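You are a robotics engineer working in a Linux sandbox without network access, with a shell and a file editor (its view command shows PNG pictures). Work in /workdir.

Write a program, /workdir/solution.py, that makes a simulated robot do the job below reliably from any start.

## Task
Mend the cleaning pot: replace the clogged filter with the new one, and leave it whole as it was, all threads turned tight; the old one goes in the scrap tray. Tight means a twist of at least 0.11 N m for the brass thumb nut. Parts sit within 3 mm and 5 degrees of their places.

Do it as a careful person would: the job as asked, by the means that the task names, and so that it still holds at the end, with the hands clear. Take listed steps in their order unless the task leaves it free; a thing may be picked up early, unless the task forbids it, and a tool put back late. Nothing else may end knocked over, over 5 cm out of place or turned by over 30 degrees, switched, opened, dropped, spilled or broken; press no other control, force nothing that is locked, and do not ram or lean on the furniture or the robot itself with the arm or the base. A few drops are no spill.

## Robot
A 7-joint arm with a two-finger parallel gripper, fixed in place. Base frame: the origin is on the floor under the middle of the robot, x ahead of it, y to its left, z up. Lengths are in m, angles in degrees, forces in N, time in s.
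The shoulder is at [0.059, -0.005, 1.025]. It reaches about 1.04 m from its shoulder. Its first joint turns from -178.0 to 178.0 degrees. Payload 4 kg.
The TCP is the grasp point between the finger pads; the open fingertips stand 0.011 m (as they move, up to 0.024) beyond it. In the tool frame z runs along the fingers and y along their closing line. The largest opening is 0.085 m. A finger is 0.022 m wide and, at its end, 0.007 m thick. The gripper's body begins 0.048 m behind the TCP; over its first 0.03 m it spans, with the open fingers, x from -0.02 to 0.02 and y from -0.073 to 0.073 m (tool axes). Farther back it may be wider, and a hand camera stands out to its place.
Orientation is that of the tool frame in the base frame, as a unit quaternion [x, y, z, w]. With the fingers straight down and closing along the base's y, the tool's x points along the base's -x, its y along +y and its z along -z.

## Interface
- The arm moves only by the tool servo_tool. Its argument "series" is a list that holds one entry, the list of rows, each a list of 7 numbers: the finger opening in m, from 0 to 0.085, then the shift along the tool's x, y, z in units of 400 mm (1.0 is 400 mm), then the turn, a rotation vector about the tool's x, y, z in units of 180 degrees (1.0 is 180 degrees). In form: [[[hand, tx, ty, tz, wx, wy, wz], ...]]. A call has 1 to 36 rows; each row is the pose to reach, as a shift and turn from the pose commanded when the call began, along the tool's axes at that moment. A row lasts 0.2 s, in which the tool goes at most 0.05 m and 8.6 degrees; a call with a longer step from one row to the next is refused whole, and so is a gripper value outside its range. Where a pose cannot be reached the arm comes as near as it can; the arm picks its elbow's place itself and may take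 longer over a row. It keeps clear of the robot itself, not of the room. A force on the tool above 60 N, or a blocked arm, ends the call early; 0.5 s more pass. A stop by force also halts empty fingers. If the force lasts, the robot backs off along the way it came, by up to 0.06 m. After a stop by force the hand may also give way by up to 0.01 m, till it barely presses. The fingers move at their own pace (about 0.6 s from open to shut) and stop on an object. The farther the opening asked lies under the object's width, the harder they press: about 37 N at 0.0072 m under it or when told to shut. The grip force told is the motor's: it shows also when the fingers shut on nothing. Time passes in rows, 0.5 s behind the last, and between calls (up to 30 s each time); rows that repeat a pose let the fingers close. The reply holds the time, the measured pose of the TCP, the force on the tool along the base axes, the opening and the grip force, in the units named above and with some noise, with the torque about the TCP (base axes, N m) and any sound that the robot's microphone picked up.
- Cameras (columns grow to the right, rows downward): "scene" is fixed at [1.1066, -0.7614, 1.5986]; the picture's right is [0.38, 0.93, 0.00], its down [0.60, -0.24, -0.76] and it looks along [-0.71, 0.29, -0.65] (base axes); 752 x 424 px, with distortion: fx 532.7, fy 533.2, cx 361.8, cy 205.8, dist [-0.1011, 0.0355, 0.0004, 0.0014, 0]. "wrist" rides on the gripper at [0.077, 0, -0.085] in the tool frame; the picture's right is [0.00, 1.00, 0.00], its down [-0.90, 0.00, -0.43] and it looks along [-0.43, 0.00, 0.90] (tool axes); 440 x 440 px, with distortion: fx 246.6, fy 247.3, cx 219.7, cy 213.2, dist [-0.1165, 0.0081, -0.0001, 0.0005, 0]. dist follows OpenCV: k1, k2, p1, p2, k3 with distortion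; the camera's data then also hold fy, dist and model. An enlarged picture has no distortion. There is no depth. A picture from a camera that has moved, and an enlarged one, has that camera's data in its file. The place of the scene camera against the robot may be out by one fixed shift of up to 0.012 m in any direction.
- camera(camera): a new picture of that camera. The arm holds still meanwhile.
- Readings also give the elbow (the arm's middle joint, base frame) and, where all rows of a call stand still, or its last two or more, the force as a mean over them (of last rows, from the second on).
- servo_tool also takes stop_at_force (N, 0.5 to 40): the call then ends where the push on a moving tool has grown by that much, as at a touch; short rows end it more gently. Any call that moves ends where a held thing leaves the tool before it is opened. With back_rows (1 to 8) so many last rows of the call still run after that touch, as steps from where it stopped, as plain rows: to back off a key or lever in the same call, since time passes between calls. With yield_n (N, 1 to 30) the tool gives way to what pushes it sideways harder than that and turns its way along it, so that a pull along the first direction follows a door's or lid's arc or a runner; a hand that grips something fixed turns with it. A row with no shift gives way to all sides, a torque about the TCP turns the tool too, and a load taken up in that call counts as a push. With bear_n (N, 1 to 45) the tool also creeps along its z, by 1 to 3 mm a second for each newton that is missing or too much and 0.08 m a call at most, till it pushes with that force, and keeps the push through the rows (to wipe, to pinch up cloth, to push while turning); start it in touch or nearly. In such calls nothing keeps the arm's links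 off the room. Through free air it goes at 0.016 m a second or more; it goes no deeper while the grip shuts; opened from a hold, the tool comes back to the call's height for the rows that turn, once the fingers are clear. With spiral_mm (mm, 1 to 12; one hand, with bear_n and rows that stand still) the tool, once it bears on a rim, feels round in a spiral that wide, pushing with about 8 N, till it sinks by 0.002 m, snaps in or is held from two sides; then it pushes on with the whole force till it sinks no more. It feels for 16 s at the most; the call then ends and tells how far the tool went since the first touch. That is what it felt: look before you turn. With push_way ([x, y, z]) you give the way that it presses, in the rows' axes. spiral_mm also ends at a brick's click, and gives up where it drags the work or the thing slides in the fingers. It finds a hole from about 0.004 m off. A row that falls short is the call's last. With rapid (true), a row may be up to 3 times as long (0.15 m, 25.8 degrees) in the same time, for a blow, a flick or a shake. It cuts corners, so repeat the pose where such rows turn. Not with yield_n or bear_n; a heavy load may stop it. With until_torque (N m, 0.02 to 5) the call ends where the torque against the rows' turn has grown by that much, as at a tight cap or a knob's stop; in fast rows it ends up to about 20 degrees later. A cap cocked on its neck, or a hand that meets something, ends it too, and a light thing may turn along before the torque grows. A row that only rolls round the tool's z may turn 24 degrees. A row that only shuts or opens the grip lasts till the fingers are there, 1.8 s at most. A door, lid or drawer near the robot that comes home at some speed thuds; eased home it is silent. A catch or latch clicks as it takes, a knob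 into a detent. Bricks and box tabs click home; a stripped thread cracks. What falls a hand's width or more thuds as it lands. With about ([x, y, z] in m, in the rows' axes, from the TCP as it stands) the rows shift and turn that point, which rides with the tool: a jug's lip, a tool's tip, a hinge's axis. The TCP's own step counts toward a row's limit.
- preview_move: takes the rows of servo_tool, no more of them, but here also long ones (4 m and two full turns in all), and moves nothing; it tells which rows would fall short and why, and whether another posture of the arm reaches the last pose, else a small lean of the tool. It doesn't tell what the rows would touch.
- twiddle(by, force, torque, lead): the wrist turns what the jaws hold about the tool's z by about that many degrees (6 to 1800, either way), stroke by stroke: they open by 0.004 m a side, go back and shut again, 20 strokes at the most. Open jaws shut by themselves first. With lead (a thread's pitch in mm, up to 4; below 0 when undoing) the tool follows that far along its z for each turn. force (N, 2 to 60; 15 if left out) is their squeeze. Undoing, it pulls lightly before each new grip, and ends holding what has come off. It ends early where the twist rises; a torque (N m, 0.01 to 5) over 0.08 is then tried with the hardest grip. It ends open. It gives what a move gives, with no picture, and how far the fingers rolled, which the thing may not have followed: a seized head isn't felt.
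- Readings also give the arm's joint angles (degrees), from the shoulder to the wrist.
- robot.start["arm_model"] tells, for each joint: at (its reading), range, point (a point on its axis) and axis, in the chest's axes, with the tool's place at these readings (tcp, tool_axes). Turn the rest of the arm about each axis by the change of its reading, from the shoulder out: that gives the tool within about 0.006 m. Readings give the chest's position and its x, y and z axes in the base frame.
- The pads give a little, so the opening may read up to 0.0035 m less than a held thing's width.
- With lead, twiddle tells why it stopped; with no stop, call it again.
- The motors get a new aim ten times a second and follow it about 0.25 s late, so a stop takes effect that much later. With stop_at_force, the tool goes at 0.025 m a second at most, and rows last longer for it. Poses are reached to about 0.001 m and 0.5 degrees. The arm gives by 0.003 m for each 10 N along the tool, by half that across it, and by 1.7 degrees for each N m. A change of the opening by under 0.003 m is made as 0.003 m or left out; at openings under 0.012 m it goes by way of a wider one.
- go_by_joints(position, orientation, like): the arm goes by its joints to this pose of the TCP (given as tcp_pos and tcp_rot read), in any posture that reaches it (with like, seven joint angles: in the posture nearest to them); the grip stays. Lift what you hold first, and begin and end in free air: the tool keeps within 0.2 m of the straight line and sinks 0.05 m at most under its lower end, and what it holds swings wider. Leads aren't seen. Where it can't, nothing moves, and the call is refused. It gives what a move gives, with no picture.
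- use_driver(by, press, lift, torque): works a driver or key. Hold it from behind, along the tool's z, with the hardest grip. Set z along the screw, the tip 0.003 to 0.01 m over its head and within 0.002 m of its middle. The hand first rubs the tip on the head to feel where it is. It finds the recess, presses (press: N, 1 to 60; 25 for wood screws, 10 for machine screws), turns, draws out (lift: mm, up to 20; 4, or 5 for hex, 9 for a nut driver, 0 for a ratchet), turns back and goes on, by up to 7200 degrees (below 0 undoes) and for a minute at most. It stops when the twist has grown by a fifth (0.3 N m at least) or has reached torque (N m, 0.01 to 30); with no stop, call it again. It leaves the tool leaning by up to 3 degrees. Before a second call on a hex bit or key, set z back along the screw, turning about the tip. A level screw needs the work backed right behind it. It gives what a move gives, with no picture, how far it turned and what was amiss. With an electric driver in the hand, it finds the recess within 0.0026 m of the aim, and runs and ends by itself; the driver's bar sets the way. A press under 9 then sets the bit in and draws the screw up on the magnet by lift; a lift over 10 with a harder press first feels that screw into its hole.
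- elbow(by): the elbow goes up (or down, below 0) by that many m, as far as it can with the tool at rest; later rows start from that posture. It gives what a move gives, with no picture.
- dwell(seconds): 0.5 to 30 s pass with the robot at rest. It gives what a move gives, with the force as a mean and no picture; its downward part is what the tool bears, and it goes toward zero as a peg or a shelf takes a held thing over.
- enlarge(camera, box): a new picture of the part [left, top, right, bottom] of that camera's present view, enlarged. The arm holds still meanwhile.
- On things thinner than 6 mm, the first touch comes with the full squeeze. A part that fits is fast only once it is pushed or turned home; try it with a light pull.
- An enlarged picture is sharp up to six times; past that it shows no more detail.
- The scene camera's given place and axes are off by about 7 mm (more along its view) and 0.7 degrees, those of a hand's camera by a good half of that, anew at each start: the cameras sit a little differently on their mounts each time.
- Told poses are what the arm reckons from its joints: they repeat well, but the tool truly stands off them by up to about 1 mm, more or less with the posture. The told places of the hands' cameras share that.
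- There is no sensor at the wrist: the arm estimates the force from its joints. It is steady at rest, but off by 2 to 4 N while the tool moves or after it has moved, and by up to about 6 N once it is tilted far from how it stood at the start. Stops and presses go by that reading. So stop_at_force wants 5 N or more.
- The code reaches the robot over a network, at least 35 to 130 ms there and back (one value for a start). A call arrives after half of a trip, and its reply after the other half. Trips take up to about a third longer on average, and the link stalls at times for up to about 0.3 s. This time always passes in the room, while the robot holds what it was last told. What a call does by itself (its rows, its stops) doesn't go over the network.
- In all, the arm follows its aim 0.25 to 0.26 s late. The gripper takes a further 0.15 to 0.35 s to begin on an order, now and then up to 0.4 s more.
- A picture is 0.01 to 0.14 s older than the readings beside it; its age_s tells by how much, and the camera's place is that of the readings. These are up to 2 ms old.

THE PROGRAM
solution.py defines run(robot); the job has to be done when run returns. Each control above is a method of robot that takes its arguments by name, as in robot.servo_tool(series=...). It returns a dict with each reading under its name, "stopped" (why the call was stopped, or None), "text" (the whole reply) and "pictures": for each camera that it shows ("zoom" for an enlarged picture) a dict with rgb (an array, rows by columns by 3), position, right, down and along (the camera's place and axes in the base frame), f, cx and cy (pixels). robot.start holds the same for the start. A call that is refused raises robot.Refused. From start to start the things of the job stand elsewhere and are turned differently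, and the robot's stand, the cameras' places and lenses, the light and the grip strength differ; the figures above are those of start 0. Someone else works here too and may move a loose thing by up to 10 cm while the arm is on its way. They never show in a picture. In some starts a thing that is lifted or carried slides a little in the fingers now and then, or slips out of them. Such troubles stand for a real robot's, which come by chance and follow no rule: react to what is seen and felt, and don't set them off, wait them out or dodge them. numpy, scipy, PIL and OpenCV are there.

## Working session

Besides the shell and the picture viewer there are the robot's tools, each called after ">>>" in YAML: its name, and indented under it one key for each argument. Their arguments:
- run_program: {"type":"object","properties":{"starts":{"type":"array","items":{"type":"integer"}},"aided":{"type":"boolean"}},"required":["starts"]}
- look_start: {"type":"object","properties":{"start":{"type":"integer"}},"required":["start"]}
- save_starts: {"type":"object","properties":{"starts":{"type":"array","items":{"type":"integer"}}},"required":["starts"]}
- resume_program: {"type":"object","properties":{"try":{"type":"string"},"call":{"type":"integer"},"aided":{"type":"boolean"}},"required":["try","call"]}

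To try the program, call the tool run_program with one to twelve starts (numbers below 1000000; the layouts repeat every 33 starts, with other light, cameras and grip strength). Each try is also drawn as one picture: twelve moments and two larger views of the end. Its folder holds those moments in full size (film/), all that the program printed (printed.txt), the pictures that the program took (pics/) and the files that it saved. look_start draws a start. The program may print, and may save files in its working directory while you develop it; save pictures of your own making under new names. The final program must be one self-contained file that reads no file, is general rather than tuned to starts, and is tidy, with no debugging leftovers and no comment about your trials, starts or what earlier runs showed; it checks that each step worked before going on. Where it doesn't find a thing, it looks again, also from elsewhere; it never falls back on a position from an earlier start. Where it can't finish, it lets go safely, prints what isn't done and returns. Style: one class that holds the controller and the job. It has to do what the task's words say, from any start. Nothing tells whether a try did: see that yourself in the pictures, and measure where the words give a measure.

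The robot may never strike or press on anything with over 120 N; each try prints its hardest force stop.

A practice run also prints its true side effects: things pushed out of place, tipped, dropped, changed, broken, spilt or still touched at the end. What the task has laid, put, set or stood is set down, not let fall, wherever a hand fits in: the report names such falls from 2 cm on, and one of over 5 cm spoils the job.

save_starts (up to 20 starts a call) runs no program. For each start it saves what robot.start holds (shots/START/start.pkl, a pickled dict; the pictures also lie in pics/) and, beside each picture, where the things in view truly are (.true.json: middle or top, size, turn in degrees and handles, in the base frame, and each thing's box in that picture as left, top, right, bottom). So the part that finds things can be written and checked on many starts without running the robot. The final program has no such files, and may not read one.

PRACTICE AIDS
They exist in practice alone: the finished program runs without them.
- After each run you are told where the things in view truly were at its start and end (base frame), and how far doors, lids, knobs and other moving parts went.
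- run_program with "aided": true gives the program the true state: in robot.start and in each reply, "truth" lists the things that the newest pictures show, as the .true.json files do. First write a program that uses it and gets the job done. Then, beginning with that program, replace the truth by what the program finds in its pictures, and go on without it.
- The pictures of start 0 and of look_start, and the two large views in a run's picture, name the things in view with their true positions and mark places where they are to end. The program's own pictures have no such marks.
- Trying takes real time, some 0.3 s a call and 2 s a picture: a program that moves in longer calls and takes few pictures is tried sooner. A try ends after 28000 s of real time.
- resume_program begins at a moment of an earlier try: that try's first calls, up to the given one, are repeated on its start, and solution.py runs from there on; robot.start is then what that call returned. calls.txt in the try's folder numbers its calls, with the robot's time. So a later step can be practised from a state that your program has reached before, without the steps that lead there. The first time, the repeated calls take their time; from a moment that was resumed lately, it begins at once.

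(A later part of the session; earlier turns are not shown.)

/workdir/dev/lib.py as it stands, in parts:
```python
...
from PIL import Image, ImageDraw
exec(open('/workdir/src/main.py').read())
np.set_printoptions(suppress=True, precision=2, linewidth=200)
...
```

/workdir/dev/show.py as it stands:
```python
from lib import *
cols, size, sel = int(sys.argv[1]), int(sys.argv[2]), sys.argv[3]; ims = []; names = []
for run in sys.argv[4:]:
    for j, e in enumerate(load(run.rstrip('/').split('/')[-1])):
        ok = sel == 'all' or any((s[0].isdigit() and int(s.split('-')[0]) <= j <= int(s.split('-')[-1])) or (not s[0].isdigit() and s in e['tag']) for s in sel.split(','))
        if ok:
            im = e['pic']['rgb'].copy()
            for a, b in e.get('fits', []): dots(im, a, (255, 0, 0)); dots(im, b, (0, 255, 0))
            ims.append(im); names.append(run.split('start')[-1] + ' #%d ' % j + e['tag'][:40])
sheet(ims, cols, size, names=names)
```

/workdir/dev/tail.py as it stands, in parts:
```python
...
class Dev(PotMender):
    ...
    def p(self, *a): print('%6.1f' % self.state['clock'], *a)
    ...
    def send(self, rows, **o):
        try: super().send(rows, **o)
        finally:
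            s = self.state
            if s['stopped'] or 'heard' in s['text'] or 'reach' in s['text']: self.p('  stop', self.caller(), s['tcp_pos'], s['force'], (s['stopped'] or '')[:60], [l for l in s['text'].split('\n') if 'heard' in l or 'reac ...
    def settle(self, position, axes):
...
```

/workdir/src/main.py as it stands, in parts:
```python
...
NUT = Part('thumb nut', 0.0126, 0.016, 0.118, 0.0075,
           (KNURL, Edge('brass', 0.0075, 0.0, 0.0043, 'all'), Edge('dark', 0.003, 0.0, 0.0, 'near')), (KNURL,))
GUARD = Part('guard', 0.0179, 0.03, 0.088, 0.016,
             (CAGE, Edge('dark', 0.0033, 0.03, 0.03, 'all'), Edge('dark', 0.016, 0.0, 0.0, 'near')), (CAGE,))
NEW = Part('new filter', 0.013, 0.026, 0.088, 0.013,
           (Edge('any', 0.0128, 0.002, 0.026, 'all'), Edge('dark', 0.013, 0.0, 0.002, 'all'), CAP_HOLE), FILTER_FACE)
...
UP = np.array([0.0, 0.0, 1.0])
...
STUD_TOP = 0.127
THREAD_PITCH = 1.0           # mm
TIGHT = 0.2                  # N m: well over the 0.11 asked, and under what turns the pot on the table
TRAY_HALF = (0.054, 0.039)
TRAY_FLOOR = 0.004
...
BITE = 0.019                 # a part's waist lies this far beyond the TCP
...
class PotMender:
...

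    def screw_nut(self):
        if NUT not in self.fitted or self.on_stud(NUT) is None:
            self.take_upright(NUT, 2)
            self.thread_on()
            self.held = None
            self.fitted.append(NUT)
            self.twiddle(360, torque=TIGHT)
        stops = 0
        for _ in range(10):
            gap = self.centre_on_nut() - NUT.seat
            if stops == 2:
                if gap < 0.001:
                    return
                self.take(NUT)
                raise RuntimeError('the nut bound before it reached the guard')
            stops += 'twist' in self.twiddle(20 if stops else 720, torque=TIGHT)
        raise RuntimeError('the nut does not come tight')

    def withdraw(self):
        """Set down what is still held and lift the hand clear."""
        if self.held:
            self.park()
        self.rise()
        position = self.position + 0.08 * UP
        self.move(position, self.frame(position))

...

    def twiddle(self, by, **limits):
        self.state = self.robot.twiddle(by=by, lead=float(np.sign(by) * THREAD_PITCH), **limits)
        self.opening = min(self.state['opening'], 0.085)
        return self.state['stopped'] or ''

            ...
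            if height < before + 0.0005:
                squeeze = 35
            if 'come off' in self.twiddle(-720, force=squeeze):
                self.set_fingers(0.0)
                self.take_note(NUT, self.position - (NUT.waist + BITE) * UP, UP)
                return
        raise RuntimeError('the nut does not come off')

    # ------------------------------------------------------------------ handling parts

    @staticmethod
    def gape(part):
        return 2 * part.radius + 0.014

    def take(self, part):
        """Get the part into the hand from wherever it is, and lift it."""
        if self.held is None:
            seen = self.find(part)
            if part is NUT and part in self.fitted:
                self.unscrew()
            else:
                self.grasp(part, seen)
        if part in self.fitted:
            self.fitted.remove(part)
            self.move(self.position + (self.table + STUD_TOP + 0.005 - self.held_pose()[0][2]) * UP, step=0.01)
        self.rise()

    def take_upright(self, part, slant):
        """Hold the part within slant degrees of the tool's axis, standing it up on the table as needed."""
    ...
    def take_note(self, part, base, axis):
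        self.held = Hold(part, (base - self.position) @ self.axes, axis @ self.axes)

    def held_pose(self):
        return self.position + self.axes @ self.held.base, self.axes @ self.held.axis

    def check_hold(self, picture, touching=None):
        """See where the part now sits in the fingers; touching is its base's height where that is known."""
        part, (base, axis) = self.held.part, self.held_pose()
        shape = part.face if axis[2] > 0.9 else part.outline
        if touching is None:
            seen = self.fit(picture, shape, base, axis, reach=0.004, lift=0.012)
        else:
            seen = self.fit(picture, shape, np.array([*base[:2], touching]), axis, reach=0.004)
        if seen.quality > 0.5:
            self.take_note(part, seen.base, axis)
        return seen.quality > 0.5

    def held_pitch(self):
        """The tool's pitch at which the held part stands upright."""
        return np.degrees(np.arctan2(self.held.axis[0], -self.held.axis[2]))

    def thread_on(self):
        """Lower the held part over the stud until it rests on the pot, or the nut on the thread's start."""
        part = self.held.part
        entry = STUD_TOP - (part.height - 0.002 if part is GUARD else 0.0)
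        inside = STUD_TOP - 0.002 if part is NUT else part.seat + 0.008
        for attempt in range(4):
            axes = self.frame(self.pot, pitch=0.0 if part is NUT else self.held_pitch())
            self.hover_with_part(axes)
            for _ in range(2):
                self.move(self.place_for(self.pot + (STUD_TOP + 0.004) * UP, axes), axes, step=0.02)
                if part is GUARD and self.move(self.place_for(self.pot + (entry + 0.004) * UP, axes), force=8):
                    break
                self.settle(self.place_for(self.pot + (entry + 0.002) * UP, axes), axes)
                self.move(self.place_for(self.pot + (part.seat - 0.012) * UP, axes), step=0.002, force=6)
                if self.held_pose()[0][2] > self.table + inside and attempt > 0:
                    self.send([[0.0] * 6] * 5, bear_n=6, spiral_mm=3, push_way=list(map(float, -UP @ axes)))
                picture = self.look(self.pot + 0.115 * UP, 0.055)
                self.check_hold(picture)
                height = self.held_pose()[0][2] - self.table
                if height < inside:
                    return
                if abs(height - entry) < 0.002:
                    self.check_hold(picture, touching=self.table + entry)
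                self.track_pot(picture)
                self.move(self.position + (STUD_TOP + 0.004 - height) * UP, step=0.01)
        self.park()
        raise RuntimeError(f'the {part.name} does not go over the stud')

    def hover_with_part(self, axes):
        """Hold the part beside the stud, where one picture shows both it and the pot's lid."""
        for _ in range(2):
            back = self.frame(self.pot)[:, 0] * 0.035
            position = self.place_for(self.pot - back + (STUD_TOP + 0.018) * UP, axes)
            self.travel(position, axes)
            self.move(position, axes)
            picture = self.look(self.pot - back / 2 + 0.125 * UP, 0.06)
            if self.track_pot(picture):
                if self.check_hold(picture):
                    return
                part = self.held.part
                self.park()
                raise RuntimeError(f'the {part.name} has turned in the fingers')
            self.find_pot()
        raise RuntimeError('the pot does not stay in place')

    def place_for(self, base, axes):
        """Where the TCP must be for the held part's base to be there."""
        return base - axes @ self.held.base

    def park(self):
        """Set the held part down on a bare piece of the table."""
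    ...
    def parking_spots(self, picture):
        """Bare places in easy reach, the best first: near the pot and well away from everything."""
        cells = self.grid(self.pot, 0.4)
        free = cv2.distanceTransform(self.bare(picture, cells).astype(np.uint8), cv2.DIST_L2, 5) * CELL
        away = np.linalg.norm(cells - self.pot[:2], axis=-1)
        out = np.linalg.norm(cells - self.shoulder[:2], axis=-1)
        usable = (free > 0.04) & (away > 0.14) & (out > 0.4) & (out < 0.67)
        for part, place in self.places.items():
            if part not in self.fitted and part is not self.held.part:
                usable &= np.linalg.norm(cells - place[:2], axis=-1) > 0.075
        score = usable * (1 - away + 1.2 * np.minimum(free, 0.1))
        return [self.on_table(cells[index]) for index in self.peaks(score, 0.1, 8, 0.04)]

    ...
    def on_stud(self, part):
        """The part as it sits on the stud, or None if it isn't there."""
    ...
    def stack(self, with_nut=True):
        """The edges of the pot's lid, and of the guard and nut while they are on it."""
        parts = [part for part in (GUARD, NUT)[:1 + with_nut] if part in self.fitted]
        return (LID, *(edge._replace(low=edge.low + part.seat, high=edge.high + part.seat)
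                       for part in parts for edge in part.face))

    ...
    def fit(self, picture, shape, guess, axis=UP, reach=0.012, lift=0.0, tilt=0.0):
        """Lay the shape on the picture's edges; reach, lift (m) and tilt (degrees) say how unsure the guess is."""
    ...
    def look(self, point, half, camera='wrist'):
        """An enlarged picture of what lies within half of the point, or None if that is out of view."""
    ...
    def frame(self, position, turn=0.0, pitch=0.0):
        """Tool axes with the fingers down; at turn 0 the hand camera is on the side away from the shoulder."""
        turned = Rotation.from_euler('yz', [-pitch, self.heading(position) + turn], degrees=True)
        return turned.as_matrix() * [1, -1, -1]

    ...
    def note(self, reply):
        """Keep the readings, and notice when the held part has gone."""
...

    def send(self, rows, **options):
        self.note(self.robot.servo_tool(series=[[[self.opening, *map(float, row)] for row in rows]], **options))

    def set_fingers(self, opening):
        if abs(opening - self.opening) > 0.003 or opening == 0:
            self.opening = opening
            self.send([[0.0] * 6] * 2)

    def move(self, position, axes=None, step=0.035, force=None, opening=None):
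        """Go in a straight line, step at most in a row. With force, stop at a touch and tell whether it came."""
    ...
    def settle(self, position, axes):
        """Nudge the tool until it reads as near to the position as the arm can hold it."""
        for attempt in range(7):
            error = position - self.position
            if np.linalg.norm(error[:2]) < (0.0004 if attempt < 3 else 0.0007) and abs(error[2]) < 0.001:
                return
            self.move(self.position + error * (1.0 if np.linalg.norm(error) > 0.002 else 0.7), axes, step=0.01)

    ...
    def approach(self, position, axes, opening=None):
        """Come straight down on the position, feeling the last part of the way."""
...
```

```bash
cd /workdir && for s in 3 7 28; do echo == $s; sed -n '/STEP fit the new filter/,/twiddle 360/p' runs/015_start$s/log.txt | grep -E "held|stop|Setback|check_hold|recognise|grasp" | sed -e 's/stopped in row.*//' -e 's/<thread_on//' | cut -c1-170; done
```

```text
== 3
 388.5   recognise 36 new filter [ 310.41 -539.23  740.4 ] (array([ 310.69, -539.13,  740.4 ]), array([0., 0., 1.]), 'q 0.98') ('TRUE', [0.311, -0.539, 0.753], -97.0, 0)
 396.8   fit 37 grasp<take<take_upright<fit_on d [0.47 0.36 0.  ] q 0.96
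 399.2   settle grasp<take<take_upright<fit_on [-0.23  0.33  0.3 ] 2.4s
 400.5   held new filter [-0.4   0.07 31.7 ] [ 0.  0. -1.] 0.0252
 406.6   fit 38 check_hold<hover_with_part<fit_on d [0.81 0.39 0.68] q 0.93
 406.6   held new filter [-0.57 -0.81 31.02] [ 0.  0. -1.] 0.0252
 415.5   stop move<fit_on [0.1531, -0.3657, 0.8595] [1.9, 0.8, -0.1] 
 416.6   fit 39 check_hold<fit_on d [ 0.09 -1.2   1.46] q 0.55
 416.6   held new filter [ 0.61 -0.61 29.56] [ 0.  0. -1.] 0.0252
 423.7   recognise 41 guard [ 187.6  -500.99  740.4 ] (array([ 186.99, -501.86,  740.4 ]), array([0., 0., 1.]), 'q 0.87') ('TRUE', [0.187, -0.502, 0.755], 130.0, 0)
 431.5   fit 42 grasp<take<take_upright<fit_on d [0.5  0.02 0.  ] q 0.98
 434.0   settle grasp<take<take_upright<fit_on [-0.31 -0.35  0.1 ] 2.5s
 436.1   held guard [-0.04  0.02 34.9 ] [ 0.01 -0.   -1.  ] 0.0364
 441.7   fit 43 check_hold<hover_with_part<fit_on d [ 0.54  0.95 -0.09] q 0.86
 441.7   held guard [-0.83 -0.74 34.99] [ 0.01 -0.   -1.  ] 0.0364
 448.9   stop move<fit_on [0.1528, -0.3657, 0.8648] [1.3, 0.5, -0.9] 
 450.0   fit 44 check_hold<fit_on d [ 0.22 -0.5   0.28] q 0.96
 450.0   held guard [-0.28 -0.82 34.71] [ 0.01 -0.   -1.  ] 0.0364
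 457.2   recognise 46 thumb nut [ 293.78 -367.02  740.4 ] (array([ 293.92, -369.06,  740.4 ]), array([0., 0., 1.]), 'q 0.99') ('TRUE', [0.294, -0.369, 0.748], 167.0, 0)
 465.1   fit 47 grasp<take<take_upright<screw_nut d [0.25 0.39 0.  ] q 1.00
 466.6   settle grasp<take<take_upright<screw_nut [-0.23  0.13 -0.1 ] 1.5s
 468.0   held thumb nut [-0.25 -0.03 26.5 ] [-0.  0. -1.] 0.0256
 473.3   fit 48 check_hold<hover_with_part<screw_nut d [ 0.42  0.99 -1.04] q 0.89
 473.3   held thumb nut [-1.11 -0.68 27.54] [-0.  0. -1.] 0.0256
 479.5   stop move<screw_nut [0.1534, -0.3663, 0.8938] [1.8, 1.0, -1.0] 
 480.6   fit 49 check_hold<screw_nut d [ 0.08 -0.04 -0.35] q 0.90
 480.6   held thumb nut [-1.06 -0.75 27.88] [-0.  0. -1.] 0.0256
 480.6   fit 49 check_hold<screw_nut d [ 0.19 -0.83  0.  ] q 0.89
 480.6   held thumb nut [-0.2  -0.72 26.6 ] [-0.  0. -1.] 0.0256
 486.2   stop move<screw_nut [0.1537, -0.3654, 0.891] [1.6, 0.0, -2.0] 
 487.2   fit 50 check_hold<screw_nut d [-0.28  0.96 -1.36] q 0.97
 487.2   held thumb nut [-1.2  -0.7  27.96] [-0.  0. -1.] 0.0256
== 7
 533.8   recognise 40 new filter [ 318.   -643.11  740.  ] (array([ 317.95, -643.06,  740.  ]), array([0., 0., 1.]), 'q 0.96') ('TRUE', [0.317, -0.643, 0.753], -70.0, 0)
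 541.3   fit 41 grasp<take<take_upright<fit_on d [-0.23  0.35  0.  ] q 0.94
 544.4   settle grasp<take<take_upright<fit_on [ 0.02 -0.32  0.4 ] 3.1s
 545.8   held new filter [ 0.32  0.24 31.5 ] [-0. -0. -1.] 0.0252
 551.3   fit 42 check_hold<hover_with_part<fit_on d [1.26 0.09 0.68] q 0.90
 551.3   held new filter [ 0.47 -1.02 30.83] [-0. -0. -1.] 0.0252
 554.6   stop move<fit_on [0.174, -0.5964, 0.8967] [-0.4, 1.8, -0.8] 
 555.7   fit 43 check_hold<fit_on d [-0.21  0.33 -0.3 ] q 0.76
 555.7   held new filter [ 0.11 -0.87 31.13] [-0. -0. -1.] 0.0252
 555.7   fit 43 check_hold<fit_on d [ 0.17 -1.04  0.  ] q 0.79
 555.7   held new filter [ 1.16 -0.84 29.9 ] [-0. -0. -1.] 0.0252
 560.6   stop move<fit_on [0.1731, -0.5959, 0.8872] [-0.7, 1.2, 0.8] 
 561.6   fit 44 check_hold<fit_on d [-0.06  1.49 -2.07] q 0.64
 561.6   held new filter [-0.32 -1.08 31.97] [-0. -0. -1.] 0.0252
 566.4   fit 45 check_hold<hover_with_part<fit_on d [-0.34 -0.76  1.2 ] q 0.88
 566.4   held new filter [ 0.37 -0.61 30.77] [-0. -0. -1.] 0.0252
 573.7   stop move<fit_on [0.1741, -0.5967, 0.8864] [-0.1, 0.3, -0.3] 
 593.9   fit 46 check_hold<fit_on d [  1.77  -0.57 -11.18] q 0.55
 593.9   held new filter [ 1.16 -2.15 41.98] [-0. -0. -1.] 0.0252
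 602.1   recognise 48 guard [ 176.48 -436.8   740.  ] (array([ 176.37, -437.19,  740.  ]), array([0., 0., 1.]), 'q 0.88') ('TRUE', [0.176, -0.437, 0.755], 70.0, 0)
 609.7   fit 49 grasp<take<take_upright<fit_on d [0.12 0.17 0.  ] q 0.97
 609.7   settle grasp<take<take_upright<fit_on [-0.31 -0.12 -0.4 ] 0.0s
 611.6   held guard [-0.09  0.27 35.5 ] [ 0.  0. -1.] 0.036
 616.9   fit 50 check_hold<hover_with_part<fit_on d [ 0.81  0.85 -0.51] q 0.82
 616.9   held guard [-0.78 -0.68 36.01] [ 0.  0. -1.] 0.036
 623.8   stop move<fit_on [0.1734, -0.5982, 0.8636] [-0.1, 2.0, 1.3] 
 624.9   fit 51 check_hold<fit_on d [ 0.35 -0.64  0.66] q 0.98
 624.9   held guard [-0.09 -0.9  35.35] [ 0.  0. -1.] 0.036
 632.0   recognise 53 thumb nut [ 305.03 -513.86  740.  ] (array([ 305.72, -514.94,  740.  ]), array([0., 0., 1.]), 'q 1.00') ('TRUE', [0.305, -0.515, 0.748], -82.0, 0)
 640.0   fit 54 grasp<take<take_upright<screw_nut d [0.15 0.55 0.  ] q 0.99
 642.3   settle grasp<take<take_upright<screw_nut [ 0.18 -0.49 -0.7 ] 2.3s
 643.6   held thumb nut [ 0.05  1.04 26.29] [ 0.   -0.01 -1.  ] 0.0257
 648.7   fit 55 check_hold<hover_with_part<screw_nut d [ 1.87  1.33 -1.41] q 1.00
 648.7   held thumb nut [-0.91 -1.04 27.7 ] [ 0.   -0.01 -1.  ] 0.0257
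 653.6   stop move<screw_nut [0.1732, -0.5992, 0.8933] [-1.3, 0.9, 0.2] 
 654.6   fit 56 check_hold<screw_nut d [-0.2  -0.51  0.75] q 1.00
 654.6   held thumb nut [-0.43 -0.75 26.95] [ 0.   -0.01 -1.  ] 0.0257
 654.6   fit 56 check_hold<screw_nut d [ 0.09 -0.47  0.  ] q 1.00
 654.6   held thumb nut [ 0.05 -0.75 26.3 ] [ 0.   -0.01 -1.  ] 0.0257
 658.8   stop move<screw_nut [0.1728, -0.5974, 0.8903] [-0.9, 0.8, -0.6] 
 659.8   fit 57 check_hold<screw_nut d [-0.15  0.25 -0.59] q 1.00
 659.8   held thumb nut [-0.22 -0.65 26.9 ] [ 0.   -0.01 -1.  ] 0.0257
== 28
 405.7   recognise 36 new filter [ 522.21 -643.7   740.2 ] (array([ 522.15, -644.17,  740.2 ]), array([0., 0., 1.]), 'q 0.93') ('TRUE', [0.522, -0.644, 0.753], -122.0, 0)
 414.3   fit 37 grasp<take<take_upright<fit_on d [-6.11 -7.5   0.  ] q 0.18
Setback (fit the new filter): the new filter is no longer where it was
 419.2   recognise 38 new filter [ 522.15 -644.17  740.2 ] None ('TRUE', [0.457, -0.59, 0.753], -120.0, 0)
 419.2   recognise 40 new filter [ 462.15 -588.17  740.2 ] (array([ 448.75, -590.77,  740.2 ]), array([0., 0., 1.]), 'q 1.00') ('TRUE', [0.457, -0.59, 0.753], -120.0, 0)
 419.2   recognise 41 new filter [ 390.15 -780.17  740.2 ] (array([ 392.81, -784.49,  749.76]), array([-0.67, -0.31,  0.68]), 'q 0.69') ('TRUE', [0.457, -0.59, 0.753], -1
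 419.2   recognise 42 new filter [ 172.15 -848.17  740.2 ] None ('TRUE', [0.457, -0.59, 0.753], -120.0, 0)
 427.0   recognise 43 new filter [ 448.75 -590.77  740.2 ] (array([ 458.07, -589.78,  740.2 ]), array([0., 0., 1.]), 'q 0.96') ('TRUE', [0.457, -0.59, 0.753], -120.0, 0)
 436.0   fit 44 grasp<take<take_upright<fit_on d [-1.33  0.53  0.  ] q 0.93
 439.6   settle grasp<take<take_upright<fit_on [ 0.14 -0.14  0.  ] 3.6s
 441.0   held new filter [ 0.13  0.08 31.9 ] [ 0. -0. -1.] 0.0265
 446.3   fit 45 check_hold<hover_with_part<fit_on d [0.73 0.37 0.94] q 0.97
 446.3   held new filter [ 0.17 -0.73 30.96] [ 0. -0. -1.] 0.0265
 450.9   stop move<fit_on [0.3878, -0.5665, 0.8873] [0.6, 0.3, 1.9] 
 452.0   fit 46 check_hold<fit_on d [-0.86  0.19 -0.4 ] q 0.76
 452.0   held new filter [-0.42 -0.08 31.35] [ 0. -0. -1.] 0.0265
 458.6   stop move<fit_on [0.3874, -0.5676, 0.8875] [1.3, 0.2, 1.2] 
 459.6   fit 47 check_hold<fit_on d [-0.28  1.41 -1.82] q 0.71
 459.6   held new filter [-1.78 -0.56 33.16] [ 0. -0. -1.] 0.0265
 464.7   fit 48 check_hold<hover_with_part<fit_on d [ 0.88 -1.8   1.84] q 0.95
 464.7   held new filter [ 0.22 -0.43 31.32] [ 0. -0. -1.] 0.0265
 470.8   stop move<fit_on [0.388, -0.5664, 0.8874] [-0.2, -0.8, 2.5] 
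 476.8   stop thread_on<fit_on [0.3874, -0.5663, 0.8595] [0.9, -0.7, 1.8] 
 477.9   fit 49 check_hold<fit_on d [ 1.8  -2.81  5.15] q 0.68
 477.9   held new filter [ 3.62 -0.56 26.21] [ 0. -0. -1.] 0.0265
 485.7   recognise 51 guard [ 284.33 -466.93  740.2 ] (array([ 284.26, -468.  ,  740.2 ]), array([0., 0., 1.]), 'q 0.86') ('TRUE', [0.284, -0.468, 0.755], 123.0, 0)
 493.4   fit 52 grasp<take<take_upright<fit_on d [-0.38  0.82  0.  ] q 0.98
 495.2   settle grasp<take<take_upright<fit_on [ 0.18 -0.09 -0.1 ] 1.8s
 497.1   held guard [ 0.01 -0.07 35.2 ] [ 0. -0. -1.] 0.0364
 502.4   fit 53 check_hold<hover_with_part<fit_on d [ 0.33  0.4  -0.97] q 0.81
 502.4   held guard [-0.17 -0.55 36.17] [ 0. -0. -1.] 0.0364
 510.2   stop move<fit_on [0.388, -0.5674, 0.8649] [-0.5, -0.2, 0.8] 
 511.3   fit 54 check_hold<fit_on d [ 0.29 -0.59  0.82] q 0.91
 511.3   held guard [ 0.49 -0.51 35.36] [ 0. -0. -1.] 0.0364
 519.0   recognise 56 thumb nut [ 402.11 -415.31  740.2 ] (array([ 402.69, -415.09,  740.2 ]), array([0., 0., 1.]), 'q 1.00') ('TRUE', [0.402, -0.415, 0.748], 175.0, 0)
 527.1   fit 57 grasp<take<take_upright<screw_nut d [-0.86 -0.02  0.  ] q 1.00
 529.7   settle grasp<take<take_upright<screw_nut [ 0.23  0.59 -0.3 ] 2.6s
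 531.3   held thumb nut [-0.79 -0.63 26.3 ] [ 0. -0. -1.] 0.0255
 536.6   fit 58 check_hold<hover_with_part<screw_nut d [-0.77  1.12 -1.15] q 1.00
 536.6   held thumb nut [-2.16 -0.53 27.45] [ 0. -0. -1.] 0.0255
 539.8   stop move<screw_nut [0.3882, -0.5681, 0.8904] [-1.0, 1.7, 1.4] 
 540.9   fit 59 check_hold<screw_nut d [ 0.28 -0.73  0.48] q 0.89
 540.9   held thumb nut [-1.38 -0.4  26.96] [ 0. -0. -1.] 0.0255
```

```bash
cd /workdir/dev && sed -n '/STEP fit the new filter/,/STEP fit the guard/p' ../runs/015_start7/log.txt | cut -c1-250; python show.py 3 520 42-47 ../runs/015_start7
```

```text
 529.2 STEP fit the new filter real 689
 533.8   recognise 40 new filter [ 318.   -643.11  740.  ] (array([ 317.95, -643.06,  740.  ]), array([0., 0., 1.]), 'q 0.96') ('TRUE', [0.317, -0.643, 0.753], -70.0, 0)
 533.8   plan [ 317.95 -643.06  772.  ] turn 0 lean [ 0. -0.  0.]
 541.3   fit 41 grasp<take<take_upright<fit_on d [-0.23  0.35  0.  ] q 0.94
 544.4   settle grasp<take<take_upright<fit_on [ 0.02 -0.32  0.4 ] 3.1s
 545.8   held new filter [ 0.32  0.24 31.5 ] [-0. -0. -1.] 0.0252
 551.3   fit 42 track_pot<hover_with_part<thread_on<fit_on d [0.45 0.12 0.  ] q 0.85
 551.3   fit 42 check_hold<hover_with_part<thread_on<fit_on d [1.26 0.09 0.68] q 0.90
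 551.3   held new filter [ 0.47 -1.02 30.83] [-0. -0. -1.] 0.0252
 553.1   settle thread_on<fit_on [-0.09 -0.18 -0.77] 0.7s
 554.6   stop move<thread_on<fit_on [0.174, -0.5964, 0.8967] [-0.4, 1.8, -0.8] stopped in row 5: the force on the tool changed by as much a []
 555.7   fit 43 check_hold<thread_on<fit_on d [-0.21  0.33 -0.3 ] q 0.76
 555.7   held new filter [ 0.11 -0.87 31.13] [-0. -0. -1.] 0.0252
 555.7   fit 43 check_hold<thread_on<fit_on d [ 0.17 -1.04  0.  ] q 0.79
 555.7   held new filter [ 1.16 -0.84 29.9 ] [-0. -0. -1.] 0.0252
 555.7   fit 43 track_pot<thread_on<fit_on d [-0.39 -0.2   0.  ] q 0.54
 558.1   settle thread_on<fit_on [ 0.07 -0.17 -0.3 ] 0.7s
 560.6   stop move<thread_on<fit_on [0.1731, -0.5959, 0.8872] [-0.7, 1.2, 0.8] stopped in row 9: the force on the tool changed by as much a []
 561.6   fit 44 check_hold<thread_on<fit_on d [-0.06  1.49 -2.07] q 0.64
 561.6   held new filter [-0.32 -1.08 31.97] [-0. -0. -1.] 0.0252
 561.6   fit 44 track_pot<thread_on<fit_on d [ 0.12 -0.05  0.  ] q 0.50
 566.4   fit 45 track_pot<hover_with_part<thread_on<fit_on d [0.06 0.27 0.  ] q 0.88
 566.4   fit 45 check_hold<hover_with_part<thread_on<fit_on d [-0.34 -0.76  1.2 ] q 0.88
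 566.4   held new filter [ 0.37 -0.61 30.77] [-0. -0. -1.] 0.0252
 571.2   settle thread_on<fit_on [-0.48  0.42  0.37] 3.7s
 573.7   stop move<thread_on<fit_on [0.1741, -0.5967, 0.8864] [-0.1, 0.3, -0.3] stopped in row 10: the force on the tool changed by as much  []
 593.9   fit 46 check_hold<thread_on<fit_on d [  1.77  -0.57 -11.18] q 0.55
 593.9   held new filter [ 1.16 -2.15 41.98] [-0. -0. -1.] 0.0252
 598.4   fit 47 track_pot<on_stud<fit_on d [-0.59 -0.85  0.  ] q 0.86
 598.4   fit 47 on_stud<fit_on d [-0.23 -0.45 -2.15] q 0.93
 598.4 STEP fit the guard real 788
```

View /workdir/pics/s.png

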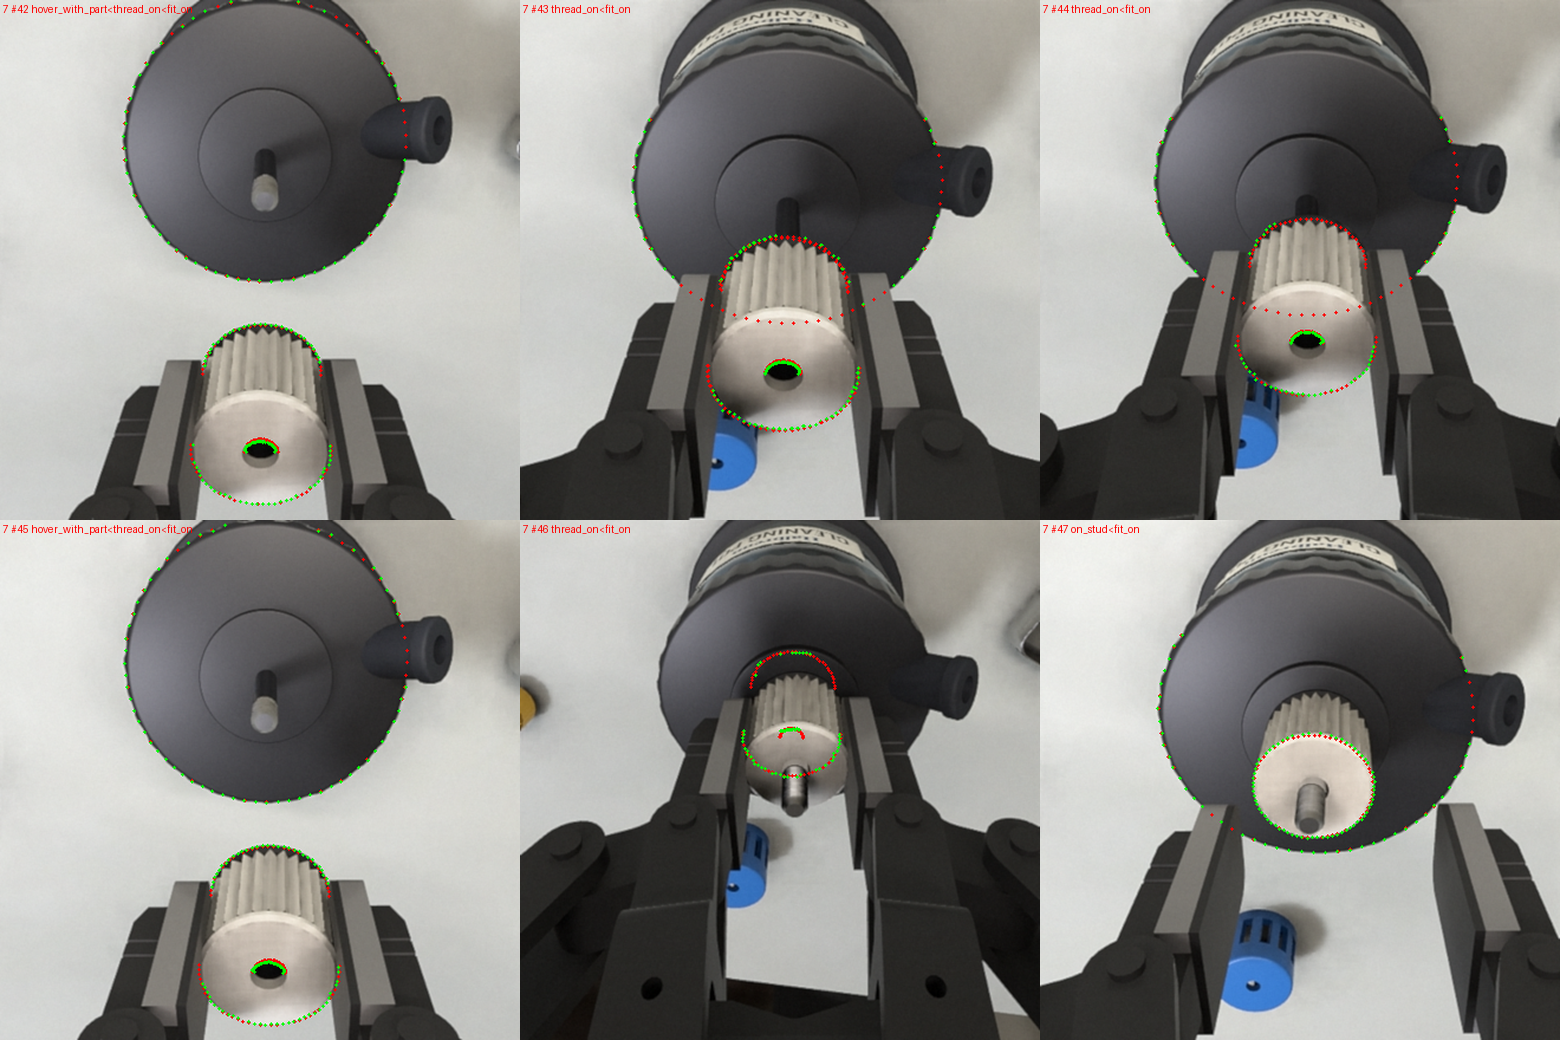

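```bash
cd /workdir && cp src/main.py dev/main_015.py && python - <<'EOF'
s = open('src/main.py').read()
def rep(a, b, new):
    global s
    i = s.index(a); j = s.index(b, i)
    s = s[:i] + new + s[j:]
def sub(a, b):
    global s
    assert s.count(a) == 1, (a, s.count(a))
    s = s.replace(a, b)
sub("""THREAD_PITCH = 1.0           # mm
TIGHT = 0.2                  # N m: well over the 0.11 asked, and under what turns the pot on the table
""", """THREAD_PITCH = 0.001
THREAD_LENGTH = 0.006
SNUG, TIGHT = 0.1, 0.22      # N m; 0.11 is asked
""")
rep("    def screw_nut(self):", "    def withdraw(self):", '''    def screw_nut(self):
        if NUT not in self.fitted or self.on_stud(NUT) is None:
            self.take_upright(NUT, 2)
            self.thread_on()
            self.held = None
            self.fitted.append(NUT)
            self.run_nut_down(360)
        for _ in range(8):
            gap = self.centre_on_nut(0)
            if self.run_nut_down(np.clip(360 * gap / THREAD_PITCH + 120, 60, 720)):
                break
        if self.centre_on_nut(0) > 0.001:
            self.take(NUT)
            raise RuntimeError('the nut did not run down to the guard')
        self.tighten()

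''')
rep("    def twiddle(self, by, **limits):", "    # ------------------------------------------------------------------ handling parts", '''    def centre_on_nut(self, turn):
        """Bring the open fingers round the nut on the stud, and tell the gap between it and its seat."""
        for _ in range(4):
            seen = self.on_stud(NUT)
            if seen is None:
                raise RuntimeError('the nut is not on the stud')
            target = seen.base + (NUT.waist + BITE) * UP
            axes = self.frame(target, turn)
            self.set_fingers(self.gape(NUT))
            if np.linalg.norm(target - self.position) > 0.008:
                self.approach(target, axes)
            elif axes[:, 0] @ self.axes[:, 0] < 0.95:
                self.move(target, axes)
            else:
                self.settle(target, axes)
                return seen.base[2] - self.table - NUT.seat
        raise RuntimeError('the pot does not stay in place')

    def roll(self, by, step=20, **options):
        """Turn the tool clockwise about its own axis, following the thread."""
        shares = np.linspace(0, 1, int(np.ceil(abs(by) / step)) + 1)[1:]
        self.send(np.outer(shares, [0, 0, by / 360 * THREAD_PITCH / 0.4, 0, 0, by / 180]), **options)

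    def unscrew(self):
        for _ in range(16):
            gap = self.centre_on_nut(-120)
            self.set_fingers(0.0)
            self.roll(-150)
            self.roll(-150)
            if gap > THREAD_LENGTH - 0.0006:
                if self.lifts_off():
                    return
            self.set_fingers(self.gape(NUT))
        raise RuntimeError('the nut does not come off')

    def lifts_off(self):
        """Raise the gripped nut a little, and see that the pot stays down."""
        start = self.position
        self.move(start + 0.007 * UP, step=0.002)
        pot = self.fit(self.look(self.pot + 0.11 * UP, 0.055), self.stack(with_nut=False), self.pot, 0.003, 0.008)
        if pot.quality < 0.35 or pot.base[2] > self.table + 0.002:
            self.move(start, step=0.002)
            return False
        self.take_note(NUT, self.position - (NUT.waist + BITE) * UP, UP)
        return True

    def run_nut_down(self, by):
        """Turn the nut on by so many degrees at most, and tell whether it has come snug."""
        self.note(self.robot.twiddle(by=float(by), lead=1000 * THREAD_PITCH, torque=SNUG))
        self.opening = self.state['opening']
        return 'twist' in (self.state['stopped'] or '')

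    def tighten(self):
        """Twist the nut until two strokes have met the full torque, leaning on it to keep the pot from turning."""
        met = 0
        for _ in range(6):
            self.centre_on_nut(0)
            self.set_fingers(0.0)
            self.move(self.position - 0.002 * UP)
            self.roll(45, step=1.5, until_torque=TIGHT)
            met += bool(self.state['stopped'])
            self.set_fingers(self.gape(NUT))
            if met == 2:
                return
        raise RuntimeError('the nut does not come tight')

''')
rep("    def check_hold(self, picture, touching=None):", "    def held_pitch(self):", '''    def held_height(self):
        return self.held_pose()[0][2] - self.table

    def check_hold(self, picture):
        """See where the part now sits in the fingers, and tell whether it was seen there."""
        part, (base, axis) = self.held.part, self.held_pose()
        shape = part.face if axis[2] > 0.9 else part.outline
        seen = self.fit(picture, shape, base, axis, reach=0.004, lift=0.012)
        if abs(seen.base[2] - base[2]) < 0.0018:
            seen = self.fit(picture, shape, base, axis, reach=0.004)
        if seen.quality > 0.5:
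            self.take_note(part, seen.base, axis)
        return seen.quality > 0.5

''')
sub("self.move(self.position + (self.table + STUD_TOP + 0.005 - self.held_pose()[0][2]) * UP, step=0.01)",
    "self.move(self.position + (STUD_TOP + 0.005 - self.held_height()) * UP, step=0.01)")
rep("    def thread_on(self):", "    def hover_with_part(self, axes):", '''    def thread_on(self):
        """Lower the held part over the stud until it rests on the pot, or the nut on the thread's start."""
        part = self.held.part
        entry = STUD_TOP - (part.height - 0.002 if part is GUARD else 0.0)
        home = STUD_TOP - 0.002 if part is NUT else part.seat + 0.004
        for _ in range(4):
            axes = self.frame(self.pot, pitch=0.0 if part is NUT else self.held_pitch())
            self.hover_with_part(axes)
            self.move(self.place_for(self.pot + (STUD_TOP + 0.004) * UP, axes), axes, step=0.02)
            if part is not GUARD or not self.move(self.place_for(self.pot + (entry + 0.004) * UP, axes), force=8):
                self.settle(self.place_for(self.pot + (entry + 0.002) * UP, axes), axes)
                self.move(self.place_for(self.pot + (part.seat - 0.012) * UP, axes), step=0.002, force=6)
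                for _ in range(2):
                    if self.held_height() > home:
                        self.send([[0.0] * 6] * 5, bear_n=6, spiral_mm=3, push_way=list(map(float, -UP @ axes)))
            if part is not NEW:
                self.check_hold(self.look(self.pot + 0.115 * UP, 0.055))
            if self.held_height() < home:
                return
            self.move(self.position + (STUD_TOP + 0.005 - self.held_height()) * UP, step=0.01)
        self.park()
        raise RuntimeError(f'the {part.name} does not go over the stud')

''')
sub("(away > 0.14)", "(away > 0.175)")
open('src/main.py', 'w').write(s)

t = open('dev/tail.py').read()
i = t.index("    def twiddle("); j = t.index("    def send(")
t = t[:i] + '''    def yaws(self):
        if not self.robot.truth: return ''
        self.robot.camera(camera='wrist'); return [(t['name'][-3:], t['yaw'], t['tilt'], t['centre'][2]) for t in self.robot.truth if t['name'] in ('cleaning pot', 'brass thumb nut')]
    def run_nut_down(self, by):
        r = super().run_nut_down(by); self.p('  twiddle', by, self.state['stopped'], self.state.get('fingers rolled'), self.state['tcp_pos'], 'j7', self.state['joint angles'][6], self.yaws()); return r
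    def roll(self, by, **k):
        a = self.axes; f = self.state.get('mean force'); super().roll(by, **k); self.p('  roll', by, '%.1f' % np.degrees(Rotation.from_matrix(a.T @ self.axes).as_rotvec()[2]), self.state['stopped'], 'j7', self.state['joint angles'][6], 'F', self.state['force'], 'T', self.state['ft_torque'], self.yaws() if k else '')
    def centre_on_nut(self, turn):
        g = super().centre_on_nut(turn); self.p('  gap %.2f' % (g * 1000), self.state['force'], [(t['name'][-3:], t['yaw']) for t in self.robot.truth or [] if t['name'] in ('cleaning pot', 'brass thumb nut')]); return g
''' + t[j:]
t = t.replace("if s['stopped'] or 'heard' in s['text'] or 'reach' in s['text']:", "if s['stopped'] or 'heard' in s['text'] or 'reach' in s['text'] or 'spiral_mm' in o:").replace("(s['stopped'] or '')[:60]", "(s['stopped'] or '')[:(200 if 'spiral_mm' in o else 40)]")
open('dev/tail.py', 'w').write(t)
EOF
cat > dev/exp2.py <<'EOF'

_hover = Dev.hover_with_part
def hover(self, axes):
    _hover(self, axes)
    done = self.__dict__.setdefault('offs', set())
    if self.held.part.name not in done:
        done.add(self.held.part.name); a = self.robot.start['clock'] * 0 + np.random.uniform(0, 6.28)
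        self.held = self.held._replace(base=self.held.base + 0.0015 * np.array([np.cos(a), np.sin(a), 0])); self.p('  OFFSET', np.degrees(a))
Dev.hover_with_part = hover
EOF
cat src/main.py dev/tail.py dev/exp2.py > solution.py; cd dev && python t3.py | cut -c1-150
```

```text
0 pot [19] tray [19, 172] [0.66, 0.45] fil [18, 191, 266] park 8 [ 0.38 -0.47] 1.5s
1 pot [10] tray [13, 162] [0.58, 0.5] fil [19, 326, 318] park 8 [ 0.33 -0.61] 1.4s
2 pot [4, 327] tray [8, 283] [0.89, 0.45] fil [5, 390, 344] park 8 [ 0.23 -0.44] 1.0s
3 pot [15] tray [18, 197] [0.86, 0.48] fil [7, 338, 348] park 8 [ 0.32 -0.41] 1.2s
4 pot [3] tray [2, 243] [0.94, 0.46] fil [3, 379, 338] park 8 [ 0.23 -0.49] 1.1s
5 pot [11] tray [12, 120] [0.68, 0.43] fil [15, 408, 409] park 8 [ 0.11 -0.48] 1.1s
6 pot [5] tray [5, 162] [0.81, 0.43] fil [6, 374, 437] park 8 [ 0.45 -0.5 ] 1.1s
7 pot [12] tray [12, 141] [0.65, 0.52] fil [15, 547, 291] park 8 [ 0.21 -0.43] 1.2s
8 pot [6] tray [1, 159] [0.87, 0.42] fil [8, 321, 313] park 8 [ 0.33 -0.47] 1.1s
9 pot [19] tray [11, 202] [0.86, 0.51] fil [7, 456, 113] park 8 [ 0.16 -0.66] 1.1s
10 pot [23] tray [17, 282] [0.95, 0.44] fil [22, 91, 395] park 8 [ 0.5 -0.4] 1.1s
11 pot [5] tray [9, 182] [0.85, 0.43] fil [4, 651, 352] park 8 [ 0.23 -0.43] 1.1s
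12 pot [4] tray [16, 162] [0.67, 0.42] fil [11, 546, 22] park 8 [ 0.34 -0.44] 1.4s
13 pot [3] tray [5, 211] [0.86, 0.48] fil [9, 346, 335] park 8 [ 0.33 -0.37] 1.2s
14 pot [9] tray [10, 145] [0.67, 0.45] fil [9, 422, 324] park 8 [ 0.34 -0.39] 1.5s
15 pot [15] tray [9, 339] [0.9, 0.42] fil [19, 370, 332] park 8 [ 0.26 -0.62] 1.4s
16 pot [10] tray [0, 138] [0.91, 0.45] fil [10, 387, 339] park 8 [ 0.37 -0.45] 1.4s
17 pot [13] tray [5, 270] [0.95, 0.48] fil [17, 178, 340] park 8 [ 0.14 -0.49] 1.3s
18 pot [12] tray [21, 115] [0.7, 0.48] fil [11, 379, 351] park 8 [ 0.23 -0.51] 1.3s
19 pot [9] tray [5, 137] [0.69, 0.46] fil [14, 434, 670] park 8 [ 0.2  -0.38] 1.3s
20 pot [8] tray [2, 290] [0.8, 0.42] fil [14, 347, 336] park 8 [ 0.28 -0.46] 1.2s
21 pot [16] tray [29, 161] [0.62, 0.41] fil [9, 425, 444] park 8 [ 0.21 -0.41] 1.3s
22 pot [12] tray [26, 183] [0.82, 0.5] fil [11, 364, 314] park 8 [ 0.25 -0.46] 1.4s
23 pot [6] tray [-1, -1] [0.6, 0.48] fil [6, 366, 360] park 8 [ 0.27 -0.42] 1.3s
24 pot [2] tray [10, 195] [0.93, 0.5] fil [6, 349, 338] park 8 [ 0.33 -0.32] 1.4s
25 pot [7] tray [10, 290] [0.9, 0.46] fil [9, 105, 359] park 8 [ 0.29 -0.47] 1.3s
26 pot [9] tray [14, 202] [0.83, 0.56] fil [9, 506, 456] park 8 [ 0.27 -0.43] 1.3s
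27 pot [27] tray [31, 188] [0.89, 0.47] fil [25, 178, 117] park 8 [ 0.19 -0.63] 1.4s
28 pot [6] tray [13, 148] [0.68, 0.44] fil [10, 360, 385] park 8 [ 0.28 -0.43] 1.5s
29 pot [7] tray [4, 193] [0.95, 0.43] fil [9, 353, 333] park 8 [ 0.37 -0.5 ] 1.7s
30 pot [2] tray [5, 167] [0.75, 0.47] fil [2, 332, 389] park 8 [ 0.28 -0.63] 1.4s
31 pot [7] tray [16, 155] [0.81, 0.48] fil [14, 565, 563] park 8 [ 0.32 -0.35] 1.6s
32 pot [12] tray [12, 274] [0.89, 0.48] fil [17, 364, 296] park 8 [ 0.22 -0.43] 1.3s
```

>>> run_program:
  starts: [0,3,7,18]
  aided: true

```text
start 0: the program ran to its end; ended at 241 s after 146 calls; force stops 0; side effects: filter nut is still touched; picture: runs/017_start0/film.png
truly, at the start (base frame, m): cleaning pot middle [0.335, -0.637, 0.803], turned -129.0 degrees; new filter middle [0.464, -0.644, 0.753], turned -75.0 degrees; blue filter guard middle [0.333, -0.64, 0.843], turned -129.0 degrees; brass thumb nut middle [0.333, -0.64, 0.866], turned -129.0 degrees; scrap tray top [0.171, -0.611, 0.744], turned 172.0 degrees
truly, at the end (base frame, m): cleaning pot middle [0.329, -0.636, 0.803], turned -135.0 degrees; new filter middle [0.464, -0.644, 0.753], turned -75.0 degrees; blue filter guard middle [0.327, -0.638, 0.843], turned -135.0 degrees; brass thumb nut middle [0.326, -0.638, 0.88], turned 108.0 degrees; clogged filter middle [0.327, -0.638, 0.841], turned -135.0 degrees; scrap tray top [0.171, -0.611, 0.744], turned 172.0 degrees; scrap tray middle [0.171, -0.611, 0.749], turned 172.0 degrees
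Traceback (most recent call last):

start 3: the program ran to its end; ended at 227 s after 137 calls; force stops 0; side effects: filter nut is still touched; picture: runs/017_start3/film.png
truly, at the start (base frame, m): cleaning pot middle [0.156, -0.368, 0.803], turned 131.0 degrees; new filter middle [0.311, -0.539, 0.753], turned -97.0 degrees; blue filter guard middle [0.153, -0.366, 0.843], turned 131.0 degrees; brass thumb nut middle [0.153, -0.366, 0.866], turned 131.0 degrees; scrap tray top [0.021, -0.528, 0.744], turned -174.0 degrees; scrap tray middle [0.021, -0.528, 0.749], turned -174.0 degrees
truly, at the end (base frame, m): cleaning pot middle [0.155, -0.366, 0.803], turned 136.0 degrees; new filter middle [0.311, -0.539, 0.753], turned -97.0 degrees; blue filter guard middle [0.153, -0.363, 0.843], turned 136.0 degrees; brass thumb nut middle [0.153, -0.362, 0.879], turned 0.0 degrees; clogged filter middle [0.153, -0.363, 0.841], turned 136.0 degrees; scrap tray top [0.021, -0.528, 0.744], turned -174.0 degrees; scrap tray middle [0.021, -0.528, 0.749], turned -174.0 degrees
Traceback (most recent call last):

start 7: the program ran to its end; ended at 229 s after 134 calls; force stops 0; side effects: filter nut is still touched; picture: runs/017_start7/film.png
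truly, at the start (base frame, m): cleaning pot middle [0.174, -0.594, 0.803], turned -159.0 degrees; new filter middle [0.317, -0.643, 0.753], turned -70.0 degrees; blue filter guard middle [0.17, -0.596, 0.843], turned -159.0 degrees; brass thumb nut middle [0.17, -0.596, 0.866], turned -159.0 degrees; clogged filter middle [0.17, -0.596, 0.841], turned -159.0 degrees; scrap tray top [0.01, -0.62, 0.744], turned 161.0 degrees
truly, at the end (base frame, m): cleaning pot middle [0.179, -0.594, 0.803], turned -147.0 degrees; new filter middle [0.317, -0.643, 0.753], turned -70.0 degrees; blue filter guard middle [0.177, -0.595, 0.843], turned -147.0 degrees; brass thumb nut middle [0.177, -0.595, 0.88], turned 86.0 degrees; clogged filter middle [0.177, -0.595, 0.841], turned -147.0 degrees; scrap tray top [0.01, -0.62, 0.744], turned 161.0 degrees; scrap tray middle [0.01, -0.62, 0.749], turned 161.0 degrees
Traceback (most recent call last):

start 18: the program ran to its end; ended at 234 s after 141 calls; force stops 0; side effects: filter nut is still touched; picture: runs/017_start18/film.png
truly, at the start (base frame, m): cleaning pot middle [0.195, -0.684, 0.803], turned 166.0 degrees; new filter middle [0.375, -0.62, 0.753], turned -79.0 degrees; blue filter guard middle [0.192, -0.683, 0.843], turned 166.0 degrees; brass thumb nut middle [0.192, -0.683, 0.866], turned 166.0 degrees; scrap tray top [0.065, -0.638, 0.744], turned -180.0 degrees
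truly, at the end (base frame, m): cleaning pot middle [0.193, -0.685, 0.803], turned 168.0 degrees; new filter middle [0.375, -0.62, 0.753], turned -79.0 degrees; blue filter guard middle [0.19, -0.684, 0.843], turned 168.0 degrees; brass thumb nut middle [0.19, -0.686, 0.88], turned 55.0 degrees; clogged filter middle [0.19, -0.684, 0.841], turned 168.0 degrees; scrap tray top [0.065, -0.638, 0.744], turned -180.0 degrees; scrap tray middle [0.065, -0.638, 0.749], turned -180.0 degrees
Traceback (most recent call last):
```

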